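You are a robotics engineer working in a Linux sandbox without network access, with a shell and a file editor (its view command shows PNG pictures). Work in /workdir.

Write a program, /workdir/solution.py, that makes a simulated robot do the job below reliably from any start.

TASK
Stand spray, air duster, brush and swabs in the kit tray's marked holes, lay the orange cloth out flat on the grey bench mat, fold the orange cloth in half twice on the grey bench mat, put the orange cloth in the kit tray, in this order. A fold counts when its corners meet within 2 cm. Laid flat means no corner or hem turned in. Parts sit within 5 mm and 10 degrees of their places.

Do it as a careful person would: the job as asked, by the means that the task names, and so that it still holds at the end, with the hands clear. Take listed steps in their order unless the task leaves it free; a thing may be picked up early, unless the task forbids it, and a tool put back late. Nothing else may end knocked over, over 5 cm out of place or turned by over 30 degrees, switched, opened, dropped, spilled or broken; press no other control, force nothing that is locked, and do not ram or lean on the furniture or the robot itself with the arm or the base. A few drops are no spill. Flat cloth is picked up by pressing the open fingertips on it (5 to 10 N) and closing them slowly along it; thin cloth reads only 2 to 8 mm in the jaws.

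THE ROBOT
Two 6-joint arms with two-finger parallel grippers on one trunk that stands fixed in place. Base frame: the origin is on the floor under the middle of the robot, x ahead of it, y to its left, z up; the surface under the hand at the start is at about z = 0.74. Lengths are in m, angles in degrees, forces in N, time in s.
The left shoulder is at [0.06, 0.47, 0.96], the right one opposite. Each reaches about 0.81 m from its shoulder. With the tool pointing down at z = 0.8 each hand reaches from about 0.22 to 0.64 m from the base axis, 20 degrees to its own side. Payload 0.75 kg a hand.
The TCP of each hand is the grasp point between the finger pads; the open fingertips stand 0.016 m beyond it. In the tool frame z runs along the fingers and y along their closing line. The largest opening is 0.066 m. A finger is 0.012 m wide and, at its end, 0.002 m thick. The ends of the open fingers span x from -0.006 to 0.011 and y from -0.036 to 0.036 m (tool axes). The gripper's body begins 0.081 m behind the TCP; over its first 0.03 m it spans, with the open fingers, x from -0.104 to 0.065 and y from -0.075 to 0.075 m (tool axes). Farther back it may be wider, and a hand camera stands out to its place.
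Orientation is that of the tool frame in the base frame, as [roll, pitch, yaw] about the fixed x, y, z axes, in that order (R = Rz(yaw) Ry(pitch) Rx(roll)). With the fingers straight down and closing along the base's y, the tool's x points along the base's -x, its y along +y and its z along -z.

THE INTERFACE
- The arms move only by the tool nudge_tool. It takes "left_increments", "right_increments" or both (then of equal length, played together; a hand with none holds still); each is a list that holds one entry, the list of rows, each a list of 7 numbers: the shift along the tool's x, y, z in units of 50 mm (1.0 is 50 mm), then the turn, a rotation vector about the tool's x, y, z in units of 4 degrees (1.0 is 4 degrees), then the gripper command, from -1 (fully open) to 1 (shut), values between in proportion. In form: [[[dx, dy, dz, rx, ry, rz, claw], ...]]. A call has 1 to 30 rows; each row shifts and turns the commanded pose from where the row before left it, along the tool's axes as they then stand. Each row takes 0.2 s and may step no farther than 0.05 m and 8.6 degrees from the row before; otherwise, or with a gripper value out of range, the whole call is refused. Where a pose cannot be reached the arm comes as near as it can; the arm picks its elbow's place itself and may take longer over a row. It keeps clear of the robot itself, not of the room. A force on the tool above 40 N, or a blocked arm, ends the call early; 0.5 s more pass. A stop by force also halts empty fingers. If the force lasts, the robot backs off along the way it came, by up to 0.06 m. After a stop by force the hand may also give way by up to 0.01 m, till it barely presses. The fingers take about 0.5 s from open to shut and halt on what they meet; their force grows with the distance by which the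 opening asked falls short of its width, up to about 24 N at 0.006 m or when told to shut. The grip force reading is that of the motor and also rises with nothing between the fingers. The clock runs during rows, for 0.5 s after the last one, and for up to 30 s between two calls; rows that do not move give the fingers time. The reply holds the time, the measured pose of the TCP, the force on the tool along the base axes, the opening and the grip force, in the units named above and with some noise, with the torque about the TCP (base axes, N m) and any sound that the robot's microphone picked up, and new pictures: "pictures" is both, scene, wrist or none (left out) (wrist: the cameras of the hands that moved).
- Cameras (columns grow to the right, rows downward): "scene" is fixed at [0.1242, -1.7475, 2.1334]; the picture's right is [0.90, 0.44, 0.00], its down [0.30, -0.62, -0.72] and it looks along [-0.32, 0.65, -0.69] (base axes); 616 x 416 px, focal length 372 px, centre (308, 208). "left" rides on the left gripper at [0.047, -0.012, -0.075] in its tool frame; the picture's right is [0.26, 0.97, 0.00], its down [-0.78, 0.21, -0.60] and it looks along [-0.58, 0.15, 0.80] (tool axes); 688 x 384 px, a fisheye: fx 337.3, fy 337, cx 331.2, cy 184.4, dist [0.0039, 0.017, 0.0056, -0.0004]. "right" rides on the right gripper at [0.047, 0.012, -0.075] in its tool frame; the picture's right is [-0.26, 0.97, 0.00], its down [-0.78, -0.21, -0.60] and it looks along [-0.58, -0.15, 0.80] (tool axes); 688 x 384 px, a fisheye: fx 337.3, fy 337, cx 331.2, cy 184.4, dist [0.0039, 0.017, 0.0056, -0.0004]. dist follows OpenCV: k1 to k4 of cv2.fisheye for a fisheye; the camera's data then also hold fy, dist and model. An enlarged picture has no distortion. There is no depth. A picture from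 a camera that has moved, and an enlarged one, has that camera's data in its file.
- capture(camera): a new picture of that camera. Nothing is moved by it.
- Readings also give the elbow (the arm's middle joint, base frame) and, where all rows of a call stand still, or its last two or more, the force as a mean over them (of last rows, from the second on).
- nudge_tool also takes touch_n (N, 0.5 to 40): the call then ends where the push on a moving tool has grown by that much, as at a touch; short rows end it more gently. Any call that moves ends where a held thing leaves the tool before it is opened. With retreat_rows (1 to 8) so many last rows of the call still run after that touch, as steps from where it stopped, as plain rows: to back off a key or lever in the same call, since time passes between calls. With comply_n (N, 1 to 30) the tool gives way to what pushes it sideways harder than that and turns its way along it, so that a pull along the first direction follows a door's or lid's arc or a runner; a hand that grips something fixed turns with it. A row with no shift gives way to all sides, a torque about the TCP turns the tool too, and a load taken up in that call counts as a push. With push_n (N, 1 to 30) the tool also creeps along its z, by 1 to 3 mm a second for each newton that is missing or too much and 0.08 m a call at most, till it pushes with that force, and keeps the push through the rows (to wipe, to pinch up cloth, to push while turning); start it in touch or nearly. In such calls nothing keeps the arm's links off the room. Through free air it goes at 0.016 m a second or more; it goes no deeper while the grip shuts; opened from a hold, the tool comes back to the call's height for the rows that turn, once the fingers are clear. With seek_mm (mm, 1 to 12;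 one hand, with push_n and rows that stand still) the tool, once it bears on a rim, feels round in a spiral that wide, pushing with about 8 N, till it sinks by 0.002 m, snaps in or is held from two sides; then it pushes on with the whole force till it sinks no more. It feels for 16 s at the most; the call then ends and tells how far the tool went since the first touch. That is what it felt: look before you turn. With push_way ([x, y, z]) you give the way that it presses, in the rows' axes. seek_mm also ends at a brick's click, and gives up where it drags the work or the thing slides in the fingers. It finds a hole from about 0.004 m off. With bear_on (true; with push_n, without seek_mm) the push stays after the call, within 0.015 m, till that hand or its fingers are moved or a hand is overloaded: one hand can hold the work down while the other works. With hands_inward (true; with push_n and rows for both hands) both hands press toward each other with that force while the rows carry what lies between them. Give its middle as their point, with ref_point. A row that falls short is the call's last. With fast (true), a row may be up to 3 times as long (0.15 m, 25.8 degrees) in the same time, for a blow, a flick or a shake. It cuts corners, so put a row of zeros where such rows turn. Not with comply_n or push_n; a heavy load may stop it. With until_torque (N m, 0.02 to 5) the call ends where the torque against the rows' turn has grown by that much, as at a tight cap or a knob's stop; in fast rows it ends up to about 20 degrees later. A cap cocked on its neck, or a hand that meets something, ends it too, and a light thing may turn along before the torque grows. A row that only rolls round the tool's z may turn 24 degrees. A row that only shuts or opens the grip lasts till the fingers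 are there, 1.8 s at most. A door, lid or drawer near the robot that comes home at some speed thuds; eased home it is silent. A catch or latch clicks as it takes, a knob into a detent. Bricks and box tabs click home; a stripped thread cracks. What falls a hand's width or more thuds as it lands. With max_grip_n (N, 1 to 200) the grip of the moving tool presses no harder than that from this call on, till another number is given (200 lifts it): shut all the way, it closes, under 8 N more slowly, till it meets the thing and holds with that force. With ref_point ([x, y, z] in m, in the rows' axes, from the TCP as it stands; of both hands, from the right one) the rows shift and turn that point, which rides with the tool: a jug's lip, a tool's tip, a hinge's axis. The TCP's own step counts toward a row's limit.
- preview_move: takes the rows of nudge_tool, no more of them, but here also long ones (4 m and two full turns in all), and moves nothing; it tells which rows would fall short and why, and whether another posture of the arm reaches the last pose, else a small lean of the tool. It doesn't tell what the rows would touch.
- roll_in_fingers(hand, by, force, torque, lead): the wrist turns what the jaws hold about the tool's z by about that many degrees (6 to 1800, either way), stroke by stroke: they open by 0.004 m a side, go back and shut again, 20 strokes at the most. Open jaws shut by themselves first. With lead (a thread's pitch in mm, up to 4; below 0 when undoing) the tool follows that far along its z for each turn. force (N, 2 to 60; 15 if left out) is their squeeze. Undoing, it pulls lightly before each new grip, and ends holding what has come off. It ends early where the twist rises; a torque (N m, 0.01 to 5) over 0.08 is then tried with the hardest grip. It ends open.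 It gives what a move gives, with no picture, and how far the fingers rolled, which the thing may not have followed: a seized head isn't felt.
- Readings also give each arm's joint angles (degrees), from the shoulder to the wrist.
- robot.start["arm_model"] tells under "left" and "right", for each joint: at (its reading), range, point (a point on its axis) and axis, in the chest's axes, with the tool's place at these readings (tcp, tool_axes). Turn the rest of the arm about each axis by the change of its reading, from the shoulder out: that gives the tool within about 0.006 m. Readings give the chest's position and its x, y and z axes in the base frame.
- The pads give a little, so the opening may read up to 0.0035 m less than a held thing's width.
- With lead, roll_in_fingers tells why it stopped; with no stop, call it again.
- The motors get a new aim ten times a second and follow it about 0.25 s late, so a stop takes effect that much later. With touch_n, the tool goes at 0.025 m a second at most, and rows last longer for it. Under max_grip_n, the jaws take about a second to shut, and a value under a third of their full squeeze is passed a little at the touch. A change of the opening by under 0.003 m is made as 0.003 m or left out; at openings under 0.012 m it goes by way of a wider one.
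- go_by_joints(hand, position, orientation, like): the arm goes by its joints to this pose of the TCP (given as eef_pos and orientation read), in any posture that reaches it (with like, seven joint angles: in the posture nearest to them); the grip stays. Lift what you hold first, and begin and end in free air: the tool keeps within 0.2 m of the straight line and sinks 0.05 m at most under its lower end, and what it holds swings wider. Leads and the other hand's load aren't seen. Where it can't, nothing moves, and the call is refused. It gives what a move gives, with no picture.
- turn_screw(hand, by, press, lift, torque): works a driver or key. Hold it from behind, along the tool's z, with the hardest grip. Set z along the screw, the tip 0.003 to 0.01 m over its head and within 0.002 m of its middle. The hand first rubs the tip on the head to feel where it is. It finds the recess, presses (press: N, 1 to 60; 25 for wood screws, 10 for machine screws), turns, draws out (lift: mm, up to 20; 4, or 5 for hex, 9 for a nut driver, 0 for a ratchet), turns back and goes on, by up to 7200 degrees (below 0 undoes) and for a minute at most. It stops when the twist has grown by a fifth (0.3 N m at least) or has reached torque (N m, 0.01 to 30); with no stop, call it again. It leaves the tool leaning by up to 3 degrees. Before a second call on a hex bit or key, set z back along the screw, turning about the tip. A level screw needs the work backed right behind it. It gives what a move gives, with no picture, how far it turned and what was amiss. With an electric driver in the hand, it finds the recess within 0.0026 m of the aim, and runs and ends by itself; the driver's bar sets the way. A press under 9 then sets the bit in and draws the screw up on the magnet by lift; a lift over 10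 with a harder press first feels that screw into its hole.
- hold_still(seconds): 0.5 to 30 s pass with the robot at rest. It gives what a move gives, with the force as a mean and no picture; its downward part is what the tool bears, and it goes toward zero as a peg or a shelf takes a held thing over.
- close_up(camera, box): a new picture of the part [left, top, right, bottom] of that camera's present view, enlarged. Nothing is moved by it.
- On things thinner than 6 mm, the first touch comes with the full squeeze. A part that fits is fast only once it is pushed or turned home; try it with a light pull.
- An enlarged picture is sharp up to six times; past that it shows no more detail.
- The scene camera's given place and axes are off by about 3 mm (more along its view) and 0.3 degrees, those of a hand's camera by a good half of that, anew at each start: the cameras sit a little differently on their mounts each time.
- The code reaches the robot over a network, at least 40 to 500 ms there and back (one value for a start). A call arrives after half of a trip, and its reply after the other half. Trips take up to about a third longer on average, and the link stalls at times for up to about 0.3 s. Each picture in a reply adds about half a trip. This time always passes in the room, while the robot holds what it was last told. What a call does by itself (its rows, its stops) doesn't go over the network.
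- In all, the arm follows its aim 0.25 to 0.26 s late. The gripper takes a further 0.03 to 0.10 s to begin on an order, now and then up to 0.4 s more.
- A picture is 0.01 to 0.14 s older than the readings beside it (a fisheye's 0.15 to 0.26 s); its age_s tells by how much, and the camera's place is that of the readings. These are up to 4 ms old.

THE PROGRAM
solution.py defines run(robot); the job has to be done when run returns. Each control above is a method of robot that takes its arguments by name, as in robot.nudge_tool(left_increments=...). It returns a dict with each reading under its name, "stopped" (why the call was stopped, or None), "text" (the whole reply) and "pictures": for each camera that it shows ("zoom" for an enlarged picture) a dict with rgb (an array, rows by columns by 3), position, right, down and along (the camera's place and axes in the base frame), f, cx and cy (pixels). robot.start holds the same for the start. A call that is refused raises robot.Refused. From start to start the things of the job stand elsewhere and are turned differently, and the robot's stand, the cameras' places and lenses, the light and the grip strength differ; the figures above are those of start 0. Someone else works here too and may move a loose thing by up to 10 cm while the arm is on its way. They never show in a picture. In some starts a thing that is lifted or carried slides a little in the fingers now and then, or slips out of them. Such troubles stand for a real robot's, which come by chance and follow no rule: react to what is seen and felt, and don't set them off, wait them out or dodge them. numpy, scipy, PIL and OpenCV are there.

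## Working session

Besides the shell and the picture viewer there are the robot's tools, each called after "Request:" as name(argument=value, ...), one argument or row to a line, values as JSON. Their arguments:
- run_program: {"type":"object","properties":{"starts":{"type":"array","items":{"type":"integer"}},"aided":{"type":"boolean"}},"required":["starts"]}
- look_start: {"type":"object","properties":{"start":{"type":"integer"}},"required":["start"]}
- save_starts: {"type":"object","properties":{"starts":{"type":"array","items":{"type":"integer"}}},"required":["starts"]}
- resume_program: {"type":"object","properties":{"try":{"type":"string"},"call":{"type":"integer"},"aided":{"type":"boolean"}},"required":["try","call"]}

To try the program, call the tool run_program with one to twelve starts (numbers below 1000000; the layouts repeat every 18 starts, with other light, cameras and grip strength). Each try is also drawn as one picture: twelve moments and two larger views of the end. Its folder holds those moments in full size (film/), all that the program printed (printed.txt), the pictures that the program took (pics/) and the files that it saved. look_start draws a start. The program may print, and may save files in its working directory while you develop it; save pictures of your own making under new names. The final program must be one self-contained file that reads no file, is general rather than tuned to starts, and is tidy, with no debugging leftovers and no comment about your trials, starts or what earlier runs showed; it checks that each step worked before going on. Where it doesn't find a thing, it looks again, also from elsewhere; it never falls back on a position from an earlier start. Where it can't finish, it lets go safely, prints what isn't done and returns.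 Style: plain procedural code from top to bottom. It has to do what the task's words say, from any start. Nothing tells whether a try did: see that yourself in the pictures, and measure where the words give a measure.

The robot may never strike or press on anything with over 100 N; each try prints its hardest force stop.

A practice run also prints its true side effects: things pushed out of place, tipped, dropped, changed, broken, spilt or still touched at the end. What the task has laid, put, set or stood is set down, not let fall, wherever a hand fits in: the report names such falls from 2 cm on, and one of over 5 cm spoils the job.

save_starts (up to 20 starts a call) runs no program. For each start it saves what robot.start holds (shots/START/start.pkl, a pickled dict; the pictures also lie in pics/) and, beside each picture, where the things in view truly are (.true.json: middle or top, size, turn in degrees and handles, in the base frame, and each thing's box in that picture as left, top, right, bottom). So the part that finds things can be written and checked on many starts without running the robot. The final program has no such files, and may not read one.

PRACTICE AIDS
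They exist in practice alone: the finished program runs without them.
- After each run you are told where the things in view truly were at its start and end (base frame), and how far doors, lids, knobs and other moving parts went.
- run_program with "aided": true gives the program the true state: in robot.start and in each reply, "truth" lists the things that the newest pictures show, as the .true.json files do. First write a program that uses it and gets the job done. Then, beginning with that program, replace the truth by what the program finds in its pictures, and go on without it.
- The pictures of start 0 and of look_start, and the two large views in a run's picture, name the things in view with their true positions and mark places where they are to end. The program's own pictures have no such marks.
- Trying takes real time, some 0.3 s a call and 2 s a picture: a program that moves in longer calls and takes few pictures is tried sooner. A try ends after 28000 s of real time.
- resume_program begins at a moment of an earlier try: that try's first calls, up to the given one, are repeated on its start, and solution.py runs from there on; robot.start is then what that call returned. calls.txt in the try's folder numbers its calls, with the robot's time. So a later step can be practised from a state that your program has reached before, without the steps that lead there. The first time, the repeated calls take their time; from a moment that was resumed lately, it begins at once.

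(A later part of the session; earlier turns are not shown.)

Request:
run_program(
  starts=[126,112,113,114],
  aided=false,
)

```text
start 126: the program ran to its end; ended at 718 s after 428 calls; force stops 0; side effects: none; picture: runs/132_start126/film.png
truly, at the start (base frame, m): screen spray bottle middle [0.547, 0.112, 0.795], turned 65.0 degrees; air duster can middle [0.482, 0.249, 0.802], turned -32.0 degrees; keyboard brush middle [0.28, 0.198, 0.788], turned -90.0 degrees; swab tube middle [0.412, 0.275, 0.783], turned 47.0 degrees; orange cloth middle [0.438, -0.013, 0.761], its own corners [[0.341, 0.014, 0.764], [0.435, -0.032, 0.743], [0.41, -0.093, 0.793], [0.514, 0.125, 0.743]], 30% lying open; grey bench mat top [0.484, -0.048, 0.74], turned -90.0 degrees; kit tray top [0.315, -0.29, 0.744], turned -90.0 degrees; kit tray middle [0.355, -0.29, 0.757], turned -90.0 degrees
truly, at the end (base frame, m): screen spray bottle middle [0.471, -0.212, 0.799], turned 34.0 degrees; air duster can middle [0.471, -0.268, 0.806], turned -119.0 degrees; keyboard brush middle [0.47, -0.323, 0.792], turned -101.0 degrees; swab tube middle [0.473, -0.369, 0.787], turned 9.0 degrees; orange cloth middle [0.307, -0.298, 0.758], its own corners [[0.376, -0.367, 0.747], [0.377, -0.384, 0.757], [0.379, -0.379, 0.762], [0.375, -0.37, 0.767]], 26% lying open; grey bench mat top [0.484, -0.048, 0.74], turned -90.0 degrees; kit tray top [0.315, -0.29, 0.744], turned -90.0 degrees; kit tray middle [0.355, -0.29, 0.757], turned -90.0 degrees; key cap middle [0.315, -0.527, 0.757], turned -90.0 degrees; key cap middle [0.275, -0.527, 0.757], turned 0.0 degrees; key cap middle [0.355, -0.527, 0.757], turned -90.0 degrees; key cap middle [0.395, -0.527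, 0.757], turned -90.0 degrees; key cap middle [0.435, -0.527, 0.757], turned -90.0 degrees; key cap middle [0.315, -0.565, 0.757], turned -90.0 degrees; key cap middle [0.275, -0.565, 0.757], turned -90.0 degrees; key cap middle [0.355, -0.565, 0.757], turned 0.0 degrees

start 112: the program ran to its end; ended at 1125 s after 671 calls; force stops 0; side effects: none; picture: runs/132_start112/film.png
truly, at the start (base frame, m): screen spray bottle middle [0.259, 0.098, 0.795], turned 136.0 degrees; air duster can middle [0.602, 0.207, 0.802], turned -110.0 degrees; keyboard brush middle [0.29, 0.163, 0.788], turned -58.0 degrees; swab tube middle [0.378, 0.142, 0.783], turned -144.0 degrees; orange cloth middle [0.449, -0.031, 0.759], its own corners [[0.348, 0.009, 0.767], [0.433, -0.053, 0.743], [0.527, -0.183, 0.748], [0.535, 0.1, 0.745]], 38% lying open; grey bench mat top [0.484, -0.048, 0.74], turned -90.0 degrees; kit tray top [0.315, -0.29, 0.744], turned -90.0 degrees; kit tray middle [0.355, -0.29, 0.757], turned -90.0 degrees; key cap middle [0.355, -0.527, 0.757], turned -90.0 degrees; key cap middle [0.395, -0.527, 0.757], turned -90.0 degrees; key cap middle [0.315, -0.527, 0.757], turned -90.0 degrees; key cap middle [0.435, -0.527, 0.757], turned -90.0 degrees; key cap middle [0.275, -0.527, 0.757], turned 0.0 degrees
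truly, at the end (base frame, m): screen spray bottle middle [0.47, -0.213, 0.799], turned 95.0 degrees; air duster can middle [0.473, -0.269, 0.806], turned -106.0 degrees; keyboard brush middle [0.472, -0.323, 0.792], turned -68.0 degrees; swab tube middle [0.471, -0.37, 0.787], turned -132.0 degrees; orange cloth middle [0.308, -0.297, 0.758], its own corners [[0.372, -0.371, 0.765], [0.386, -0.373, 0.761], [0.38, -0.382, 0.752], [0.374, -0.366, 0.747]], 26% lying open; grey bench mat top [0.484, -0.048, 0.74], turned -90.0 degrees; kit tray top [0.315, -0.29, 0.744], turned -90.0 degrees; kit tray middle [0.355, -0.29, 0.757], turned -90.0 degrees; key cap middle [0.315, -0.527, 0.757], turned -90.0 degrees; key cap middle [0.275, -0.527, 0.757], turned 0.0 degrees; key cap middle [0.355, -0.527, 0.757], turned -90.0 degrees; key cap middle [0.395, -0.527, 0.757], turned -90.0 degrees; key cap middle [0.435, -0.527, 0.757], turned -90.0 degrees; key cap middle [0.315, -0.565, 0.757], turned -90.0 degrees; key cap middle [0.275, -0.565, 0.757], turned -90.0 degrees; key cap middle [0.355, -0.565, 0.757], turned 0.0 degrees
Spreading the cloth again, because it does not lie neatly folded in the tray.

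start 113: the program ran to its end; ended at 1985 s after 936 calls; force stops 0; side effects: none; picture: runs/132_start113/film.png
truly, at the start (base frame, m): screen spray bottle middle [0.263, 0.243, 0.795], turned 3.0 degrees; air duster can middle [0.406, 0.273, 0.802], turned 51.0 degrees; keyboard brush middle [0.341, 0.184, 0.788], turned -61.0 degrees; swab tube middle [0.375, 0.339, 0.783], turned 74.0 degrees; orange cloth middle [0.377, 0.043, 0.76], its own corners [[0.286, 0.101, 0.75], [0.356, 0.019, 0.742], [0.391, -0.102, 0.743], [0.456, 0.156, 0.743]], 34% lying open; grey bench mat top [0.484, 0.002, 0.74], turned -90.0 degrees; kit tray top [0.315, -0.24, 0.744], turned -90.0 degrees; kit tray middle [0.355, -0.24, 0.757], turned -90.0 degrees
truly, at the end (base frame, m): screen spray bottle middle [0.471, -0.162, 0.799], turned -71.0 degrees; air duster can middle [0.472, -0.217, 0.806], turned -50.0 degrees; keyboard brush middle [0.473, -0.272, 0.792], turned -29.0 degrees; swab tube middle [0.47, -0.319, 0.787], turned -22.0 degrees; orange cloth middle [0.312, -0.251, 0.759], its own corners [[0.377, -0.324, 0.747], [0.378, -0.336, 0.763], [0.387, -0.323, 0.766], [0.38, -0.32, 0.771]], 26% lying open; grey bench mat top [0.484, 0.002, 0.74], turned -90.0 degrees; kit tray top [0.315, -0.24, 0.744], turned -90.0 degrees; kit tray middle [0.355, -0.24, 0.757], turned -90.0 degrees; key cap middle [0.315, -0.477, 0.757], turned -90.0 degrees; key cap middle [0.355, -0.477, 0.757], turned -90.0 degrees; key cap middle [0.275, -0.477, 0.757], turned 0.0 degrees; key cap middle [0.395, -0.477, 0.757], turned -90.0 degrees; key cap middle [0.435, -0.477, 0.757], turned -90.0 degrees; key cap middle [0.315, -0.515, 0.757], turned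 -90.0 degrees; key cap middle [0.355, -0.515, 0.757], turned 0.0 degrees; key cap middle [0.275, -0.515, 0.757], turned -90.0 degrees
Spreading the cloth again, because it does not lie neatly folded in the tray.
Spreading the cloth again, because the second fold came out untrue.

start 114: the program ran to its end; ended at 597 s after 440 calls; force stops 0; side effects: none; picture: runs/132_start114/film.png
truly, at the start (base frame, m): screen spray bottle middle [0.33, 0.199, 0.795], turned -167.0 degrees; air duster can middle [0.64, 0.088, 0.802], turned -39.0 degrees; keyboard brush middle [0.441, 0.181, 0.788], turned -93.0 degrees; swab tube middle [0.494, 0.214, 0.783], turned 85.0 degrees; orange cloth middle [0.451, -0.015, 0.761], its own corners [[0.361, 0.016, 0.746], [0.441, -0.041, 0.743], [0.429, -0.088, 0.793], [0.532, 0.122, 0.743]], 29% lying open; grey bench mat top [0.534, -0.048, 0.74], turned -90.0 degrees; kit tray top [0.365, -0.29, 0.744], turned -90.0 degrees; kit tray middle [0.405, -0.29, 0.757], turned -90.0 degrees
truly, at the end (base frame, m): screen spray bottle middle [0.52, -0.212, 0.799], turned -161.0 degrees; air duster can middle [0.522, -0.269, 0.806], turned -71.0 degrees; keyboard brush middle [0.521, -0.323, 0.792], turned -88.0 degrees; swab tube middle [0.521, -0.372, 0.787], turned 81.0 degrees; orange cloth middle [0.36, -0.301, 0.758], its own corners [[0.433, -0.365, 0.768], [0.433, -0.368, 0.747], [0.439, -0.38, 0.75], [0.441, -0.368, 0.762]], 25% lying open; grey bench mat top [0.534, -0.048, 0.74], turned -90.0 degrees; kit tray top [0.365, -0.29, 0.744], turned -90.0 degrees; kit tray middle [0.405, -0.29, 0.757], turned -90.0 degrees; key cap middle [0.325, -0.527, 0.757], turned 0.0 degrees; key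 cap middle [0.365, -0.527, 0.757], turned -90.0 degrees; key cap middle [0.405, -0.527, 0.757], turned -90.0 degrees; key cap middle [0.445, -0.527, 0.757], turned -90.0 degrees; key cap middle [0.325, -0.565, 0.757], turned -90.0 degrees; key cap middle [0.365, -0.565, 0.757], turned -90.0 degrees; key cap middle [0.405, -0.565, 0.757], turned 0.0 degrees; key cap middle [0.485, -0.527, 0.757], turned -90.0 degrees
```

```bash
cd /workdir && md5sum solution.py && wc -l solution.py && ls runs | tail -12
```

```text
f79e7dd8166bc5b0997bd7b9c6c29352  solution.py
2333 solution.py
130_start12
130_start16
130_start17
130_start2
131_start108
131_start109
131_start110
131_start111
132_start112
132_start113
132_start114
132_start126
```

View /workdir/runs/132_start113/film.png

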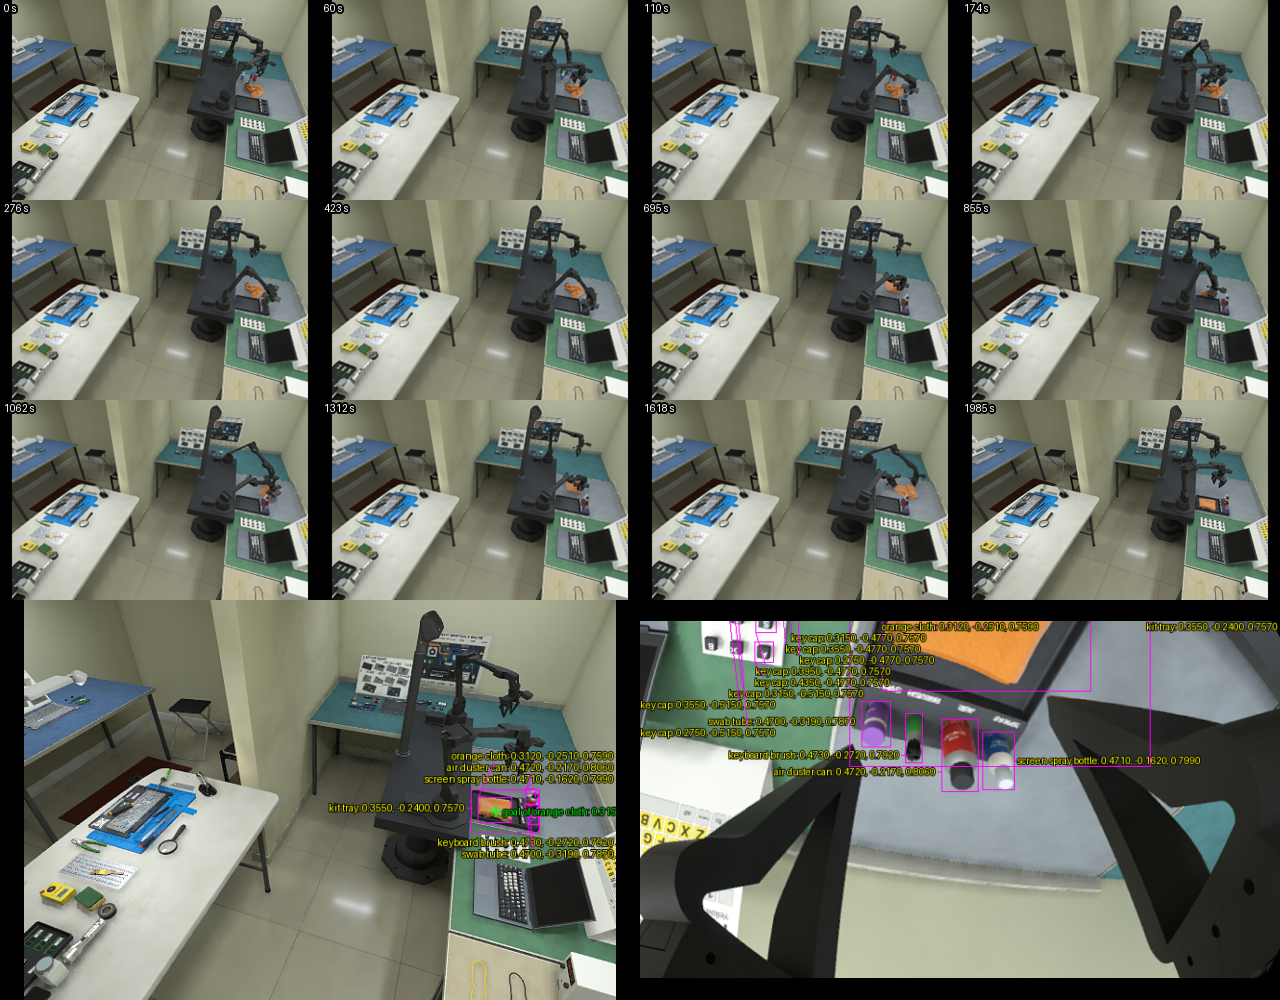

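Request:
run_program(
  starts=[115,117,119,120,123,124],
)

```text
start 115: the program ran to its end; ended at 830 s after 514 calls; force stops 0; side effects: none; picture: runs/133_start115/film.png
truly, at the start (base frame, m): screen spray bottle middle [0.363, 0.187, 0.795], turned -124.0 degrees; air duster can middle [0.335, 0.271, 0.802], turned -105.0 degrees; keyboard brush middle [0.296, 0.125, 0.788], turned -62.0 degrees; swab tube middle [0.485, 0.272, 0.783], turned -114.0 degrees; orange cloth middle [0.461, -0.021, 0.76], its own corners [[0.362, -0.011, 0.766], [0.455, -0.037, 0.743], [0.509, -0.158, 0.743], [0.508, 0.126, 0.743]], 35% lying open; grey bench mat top [0.584, -0.048, 0.74], turned -90.0 degrees; kit tray top [0.415, -0.29, 0.744], turned -90.0 degrees; kit tray middle [0.455, -0.29, 0.757], turned -90.0 degrees
truly, at the end (base frame, m): screen spray bottle middle [0.571, -0.213, 0.799], turned -165.0 degrees; air duster can middle [0.571, -0.269, 0.806], turned 71.0 degrees; keyboard brush middle [0.572, -0.322, 0.792], turned -54.0 degrees; swab tube middle [0.57, -0.369, 0.787], turned -149.0 degrees; orange cloth middle [0.406, -0.294, 0.758], its own corners [[0.48, -0.364, 0.768], [0.473, -0.358, 0.747], [0.48, -0.372, 0.75], [0.484, -0.376, 0.759]], 27% lying open; grey bench mat top [0.584, -0.048, 0.74], turned -90.0 degrees; kit tray top [0.415, -0.29, 0.744], turned -90.0 degrees; kit tray middle [0.455, -0.29, 0.757], turned -90.0 degrees; key cap middle [0.375, -0.527, 0.757], turned 0.0 degrees; key cap middle [0.415, -0.527, 0.757], turned -90.0 degrees; key cap middle [0.455, -0.527, 0.757], turned -90.0 degrees; key cap middle [0.375, -0.565, 0.757], turned -90.0 degrees; key cap middle [0.415, -0.565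, 0.757], turned -90.0 degrees; key cap middle [0.495, -0.527, 0.757], turned -90.0 degrees; key cap middle [0.455, -0.565, 0.757], turned 0.0 degrees; key cap middle [0.375, -0.603, 0.757], turned -90.0 degrees

start 117: the program ran to its end; ended at 993 s after 604 calls; force stops 0; side effects: none; picture: runs/133_start117/film.png
truly, at the start (base frame, m): screen spray bottle middle [0.466, 0.182, 0.795], turned -77.0 degrees; air duster can middle [0.426, 0.121, 0.802], turned -93.0 degrees; keyboard brush middle [0.298, 0.14, 0.788], turned -81.0 degrees; swab tube middle [0.715, 0.263, 0.783], turned -104.0 degrees; orange cloth middle [0.527, -0.023, 0.759], its own corners [[0.425, -0.002, 0.769], [0.529, -0.041, 0.743], [0.587, -0.159, 0.743], [0.575, 0.112, 0.743]], 35% lying open; kit tray top [0.415, -0.29, 0.744], turned -90.0 degrees; kit tray middle [0.455, -0.29, 0.757], turned -90.0 degrees; key cap middle [0.375, -0.527, 0.757], turned 0.0 degrees; key cap middle [0.415, -0.527, 0.757], turned -90.0 degrees; key cap middle [0.455, -0.527, 0.757], turned -90.0 degrees; key cap middle [0.495, -0.527, 0.757], turned -90.0 degrees
truly, at the end (base frame, m): screen spray bottle middle [0.572, -0.211, 0.799], turned -13.0 degrees; air duster can middle [0.572, -0.269, 0.806], turned -62.0 degrees; keyboard brush middle [0.571, -0.323, 0.792], turned -75.0 degrees; swab tube middle [0.573, -0.37, 0.787], turned -166.0 degrees; orange cloth middle [0.406, -0.294, 0.76], its own corners [[0.469, -0.363, 0.747], [0.476, -0.369, 0.768], [0.477, -0.38, 0.758], [0.475, -0.375, 0.753]], 25% lying open; grey bench mat top [0.584, -0.048, 0.74], turned -90.0 degrees; kit tray top [0.415, -0.29, 0.744], turned -90.0 degrees; kit tray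 middle [0.455, -0.29, 0.757], turned -90.0 degrees; key cap middle [0.375, -0.527, 0.757], turned 0.0 degrees; key cap middle [0.415, -0.527, 0.757], turned -90.0 degrees; key cap middle [0.455, -0.527, 0.757], turned -90.0 degrees; key cap middle [0.375, -0.565, 0.757], turned -90.0 degrees; key cap middle [0.415, -0.565, 0.757], turned -90.0 degrees; key cap middle [0.495, -0.527, 0.757], turned -90.0 degrees; key cap middle [0.455, -0.565, 0.757], turned 0.0 degrees; key cap middle [0.375, -0.603, 0.757], turned -90.0 degrees
Spreading the cloth again, because the second fold came out untrue.

start 119: the program ran to its end; ended at 873 s after 532 calls; force stops 0; side effects: none; picture: runs/133_start119/film.png
truly, at the start (base frame, m): screen spray bottle middle [0.29, 0.302, 0.795], turned -54.0 degrees; air duster can middle [0.367, 0.264, 0.802], turned 29.0 degrees; keyboard brush middle [0.23, 0.274, 0.788], turned -114.0 degrees; swab tube middle [0.468, 0.357, 0.783], turned -91.0 degrees; orange cloth middle [0.372, 0.11, 0.762], its own corners [[0.272, 0.152, 0.75], [0.363, 0.085, 0.743], [0.35, 0.027, 0.777], [0.44, 0.232, 0.742]], 30% lying open; grey bench mat top [0.484, 0.052, 0.74], turned -90.0 degrees; kit tray top [0.315, -0.19, 0.744], turned -90.0 degrees; kit tray middle [0.355, -0.19, 0.757], turned -90.0 degrees
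truly, at the end (base frame, m): screen spray bottle middle [0.472, -0.112, 0.799], turned 145.0 degrees; air duster can middle [0.471, -0.169, 0.806], turned 93.0 degrees; keyboard brush middle [0.471, -0.221, 0.792], turned 176.0 degrees; swab tube middle [0.472, -0.268, 0.787], turned -5.0 degrees; orange cloth middle [0.312, -0.2, 0.758], its own corners [[0.381, -0.262, 0.747], [0.389, -0.281, 0.752], [0.391, -0.272, 0.758], [0.384, -0.266, 0.764]], 26% lying open; grey bench mat top [0.484, 0.052, 0.74], turned -90.0 degrees; kit tray top [0.315, -0.19, 0.744], turned -90.0 degrees; key cap middle [0.315, -0.427, 0.757], turned -90.0 degrees; key cap middle [0.355, -0.427, 0.757], turned -90.0 degrees; key cap middle [0.275, -0.427, 0.757], turned 0.0 degrees; key cap middle [0.395, -0.427, 0.757], turned -90.0 degrees; kit tray middle [0.355, -0.19, 0.757], turned -90.0 degrees; key cap middle [0.315, -0.465, 0.757], turned -90.0 degrees; key cap middle [0.355, -0.465, 0.757], turned 0.0 degrees; key cap middle [0.435, -0.427, 0.757], turned -90.0 degrees; key cap middle [0.275, -0.465, 0.757], turned -90.0 degrees

start 120: the program ran to its end; ended at 930 s after 575 calls; force stops 0; side effects: none; picture: runs/133_start120/film.png
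truly, at the start (base frame, m): screen spray bottle middle [0.428, 0.122, 0.795], turned -157.0 degrees; air duster can middle [0.564, 0.149, 0.802], turned 89.0 degrees; keyboard brush middle [0.396, 0.191, 0.788], turned -76.0 degrees; swab tube middle [0.319, 0.071, 0.783], turned 22.0 degrees; orange cloth middle [0.421, -0.092, 0.76], its own corners [[0.321, -0.07, 0.767], [0.424, -0.109, 0.743], [0.498, -0.231, 0.743], [0.48, 0.042, 0.743]], 36% lying open; grey bench mat top [0.534, -0.148, 0.74], turned -90.0 degrees; kit tray top [0.365, -0.39, 0.744], turned -90.0 degrees; kit tray middle [0.405, -0.39, 0.757], turned -90.0 degrees
truly, at the end (base frame, m): screen spray bottle middle [0.52, -0.312, 0.799], turned -140.0 degrees; air duster can middle [0.523, -0.369, 0.806], turned 4.0 degrees; keyboard brush middle [0.52, -0.42, 0.792], turned -50.0 degrees; swab tube middle [0.52, -0.469, 0.787], turned 33.0 degrees; orange cloth middle [0.363, -0.401, 0.758], its own corners [[0.438, -0.464, 0.77], [0.437, -0.469, 0.747], [0.44, -0.483, 0.75], [0.446, -0.467, 0.761]], 26% lying open; grey bench mat top [0.534, -0.148, 0.74], turned -90.0 degrees; kit tray top [0.365, -0.39, 0.744], turned -90.0 degrees; kit tray middle [0.405, -0.39, 0.757], turned -90.0 degrees; key cap middle [0.325, -0.627, 0.757], turned 0.0 degrees; key cap middle [0.365, -0.627, 0.757], turned -90.0 degrees; key cap middle [0.405, -0.627, 0.757], turned -90.0 degrees; key cap middle [0.445, -0.627, 0.757], turned -90.0 degrees
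Spreading the cloth again, because the second fold came out untrue.

start 123: the program ran to its end; ended at 1407 s after 847 calls; force stops 0; side effects: none; picture: runs/133_start123/film.png
truly, at the start (base frame, m): screen spray bottle middle [0.586, 0.384, 0.795], turned 99.0 degrees; air duster can middle [0.646, 0.276, 0.802], turned -20.0 degrees; keyboard brush middle [0.421, 0.257, 0.788], turned -70.0 degrees; swab tube middle [0.287, 0.373, 0.783], turned 10.0 degrees; orange cloth middle [0.392, 0.093, 0.761], its own corners [[0.308, 0.158, 0.745], [0.378, 0.067, 0.743], [0.352, 0.034, 0.775], [0.462, 0.199, 0.743]], 29% lying open; grey bench mat top [0.534, 0.052, 0.74], turned -90.0 degrees; kit tray top [0.365, -0.19, 0.744], turned -90.0 degrees; kit tray middle [0.405, -0.19, 0.757], turned -90.0 degrees; key cap middle [0.365, -0.427, 0.757], turned -90.0 degrees; key cap middle [0.325, -0.427, 0.757], turned 0.0 degrees
truly, at the end (base frame, m): screen spray bottle middle [0.518, -0.112, 0.799], turned -73.0 degrees; air duster can middle [0.519, -0.168, 0.806], turned -87.0 degrees; keyboard brush middle [0.519, -0.221, 0.792], turned 110.0 degrees; swab tube middle [0.518, -0.269, 0.787], turned -42.0 degrees; orange cloth middle [0.354, -0.205, 0.758], its own corners [[0.425, -0.275, 0.763], [0.436, -0.276, 0.756], [0.433, -0.283, 0.75], [0.424, -0.268, 0.747]], 26% lying open; grey bench mat top [0.534, 0.052, 0.74], turned -90.0 degrees; kit tray top [0.363, -0.188, 0.744], turned -91.0 degrees; key cap middle [0.325, -0.427, 0.757], turned 0.0 degrees; key cap middle [0.365, -0.427, 0.757], turned -90.0 degrees; key cap middle [0.405, -0.427, 0.757], turned -90.0 degrees; key cap middle [0.325, -0.465, 0.757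], turned -90.0 degrees; key cap middle [0.365, -0.465, 0.757], turned -90.0 degrees; key cap middle [0.445, -0.427, 0.757], turned -90.0 degrees; key cap middle [0.405, -0.465, 0.757], turned 0.0 degrees; kit tray middle [0.402, -0.189, 0.757], turned -91.0 degrees; key cap middle [0.325, -0.503, 0.757], turned -90.0 degrees
Spreading the cloth again, because it does not lie neatly folded in the tray.

start 124: the program ran to its end; ended at 630 s after 420 calls; force stops 0; side effects: none; picture: runs/133_start124/film.png
truly, at the start (base frame, m): screen spray bottle middle [0.397, 0.301, 0.795], turned -101.0 degrees; air duster can middle [0.396, 0.239, 0.802], turned 99.0 degrees; keyboard brush middle [0.376, 0.172, 0.788], turned -50.0 degrees; swab tube middle [0.233, 0.231, 0.783], turned 39.0 degrees; orange cloth middle [0.414, 0.042, 0.759], its own corners [[0.312, 0.064, 0.768], [0.415, 0.025, 0.743], [0.481, -0.082, 0.745], [0.461, 0.175, 0.743]], 35% lying open; grey bench mat top [0.484, 0.002, 0.74], turned -90.0 degrees; kit tray top [0.315, -0.24, 0.744], turned -90.0 degrees; kit tray middle [0.355, -0.24, 0.757], turned -90.0 degrees
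truly, at the end (base frame, m): screen spray bottle middle [0.472, -0.163, 0.799], turned 167.0 degrees; air duster can middle [0.472, -0.216, 0.806], turned 58.0 degrees; keyboard brush middle [0.47, -0.273, 0.792], turned -39.0 degrees; swab tube middle [0.473, -0.319, 0.787], turned 33.0 degrees; orange cloth middle [0.311, -0.253, 0.759], its own corners [[0.383, -0.317, 0.773], [0.385, -0.314, 0.747], [0.386, -0.333, 0.747], [0.39, -0.321, 0.758]], 26% lying open; grey bench mat top [0.484, 0.002, 0.74], turned -90.0 degrees; kit tray top [0.315, -0.24, 0.744], turned -90.0 degrees; kit tray middle [0.355, -0.24, 0.757], turned -90.0 degrees; key cap middle [0.315, -0.477, 0.757], turned -90.0 degrees; key cap middle [0.275, -0.477, 0.757], turned 0.0 degrees; key cap middle [0.355, -0.477, 0.757], turned -90.0 degrees; key cap middle [0.395, -0.477, 0.757], turned -90.0 degrees; key cap middle [0.315, -0.515, 0.757], turned -90.0 degrees; key cap middle [0.435, -0.477, 0.757], turned -90.0 degrees; key cap middle [0.275, -0.515, 0.757], turned -90.0 degrees; key cap middle [0.355, -0.515, 0.757], turned 0.0 degrees
```

```bash
cd /workdir; ls dev dev/src; wc -l dev/src/*
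```

```text
dev:
an1.py
an10.py
an11.py
an12.py
an13.py
an14.py
an15.py
an16.py
an17.py
an18.py
an19.py
an2.py
an20.py
an21.py
an22.py
an23.py
an24.py
an25.py
an26.py
an27.py
an28.py
an29.py
an3.py
an30.py
an31.py
an32.py
an33.py
an34.py
an35.py
an36.py
an37.py
an38.py
an39.py
an4.py
an40.py
an5.py
an6.py
an7.py
an8.py
an9.py
ba.pkl
ba2.pkl
base0.py
build.py
cache
cl.py
devtools.py
e1.py
e10.py
e11.py
e12.py
e13.py
e14.py
e15.py
e16.py
e17.py
e18.py
e19.py
e2.py
e20.py
e21.py
e22.py
e23.py
e24.py
e25.py
e26.py
e27.py
e28.py
e29.py
e3.py
e30.py
e31.py
e32.py
e33.py
e34.py
e35.py
e36.py
e37.py
e38.py
e39.py
e4.py
e40.py
e41.py
e42.py
e43.py
e44.py
e5.py
e6.py
e7.py
e8.py
e9.py
edges.py
ex.py
ex2.py
ex3.py
fit6.pkl
flip.py
geo.py
land.py
lg.py
lib.py
lint.py
looks.py
m.png
m2.png
mont.py
off.py
pk.py
queue.txt
r_all.py
r_cloth.py
r_drop.py
r_fold2.py
scenes0.png
scenes1.png
scp.py
seq.py
shp.py
sp.sh
sq.sh
src
src_0900
src_1020
src_1130
src_1300
src_1440
src_1520
src_1700
src_1810
src_1905
src_2020
st.sh
steer.py
sum.sh
t_cal.py
t_cre.py
t_land.py
t_lead.py
t_len.py
t_map.py
t_n.py
t_plan.py
t_r2.py
t_reach.py
t_sq.py
t_stow.py
t_swing.py
t_top.py
t_top2.py
t_top_data.py
t_top_show.py
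tags.py
tips.py
top_data.pkl
top_fn.py
wr0.png
x0.pkl
x15.pkl
x6.pkl

dev/src:
p10_base.py
p20_move.py
p30_look.py
p35_survey.py
p40_things.py
p45_room.py
p50_items.py
p60_outline.py
p65_pinch.py
p70_cloth.py
p80_run.py
   194 dev/src/p10_base.py
    84 dev/src/p20_move.py
   347 dev/src/p30_look.py
    34 dev/src/p35_survey.py
   188 dev/src/p40_things.py
   151 dev/src/p45_room.py
   441 dev/src/p50_items.py
   118 dev/src/p60_outline.py
   345 dev/src/p65_pinch.py
   424 dev/src/p70_cloth.py
    73 dev/src/p80_run.py
  2399 total
```

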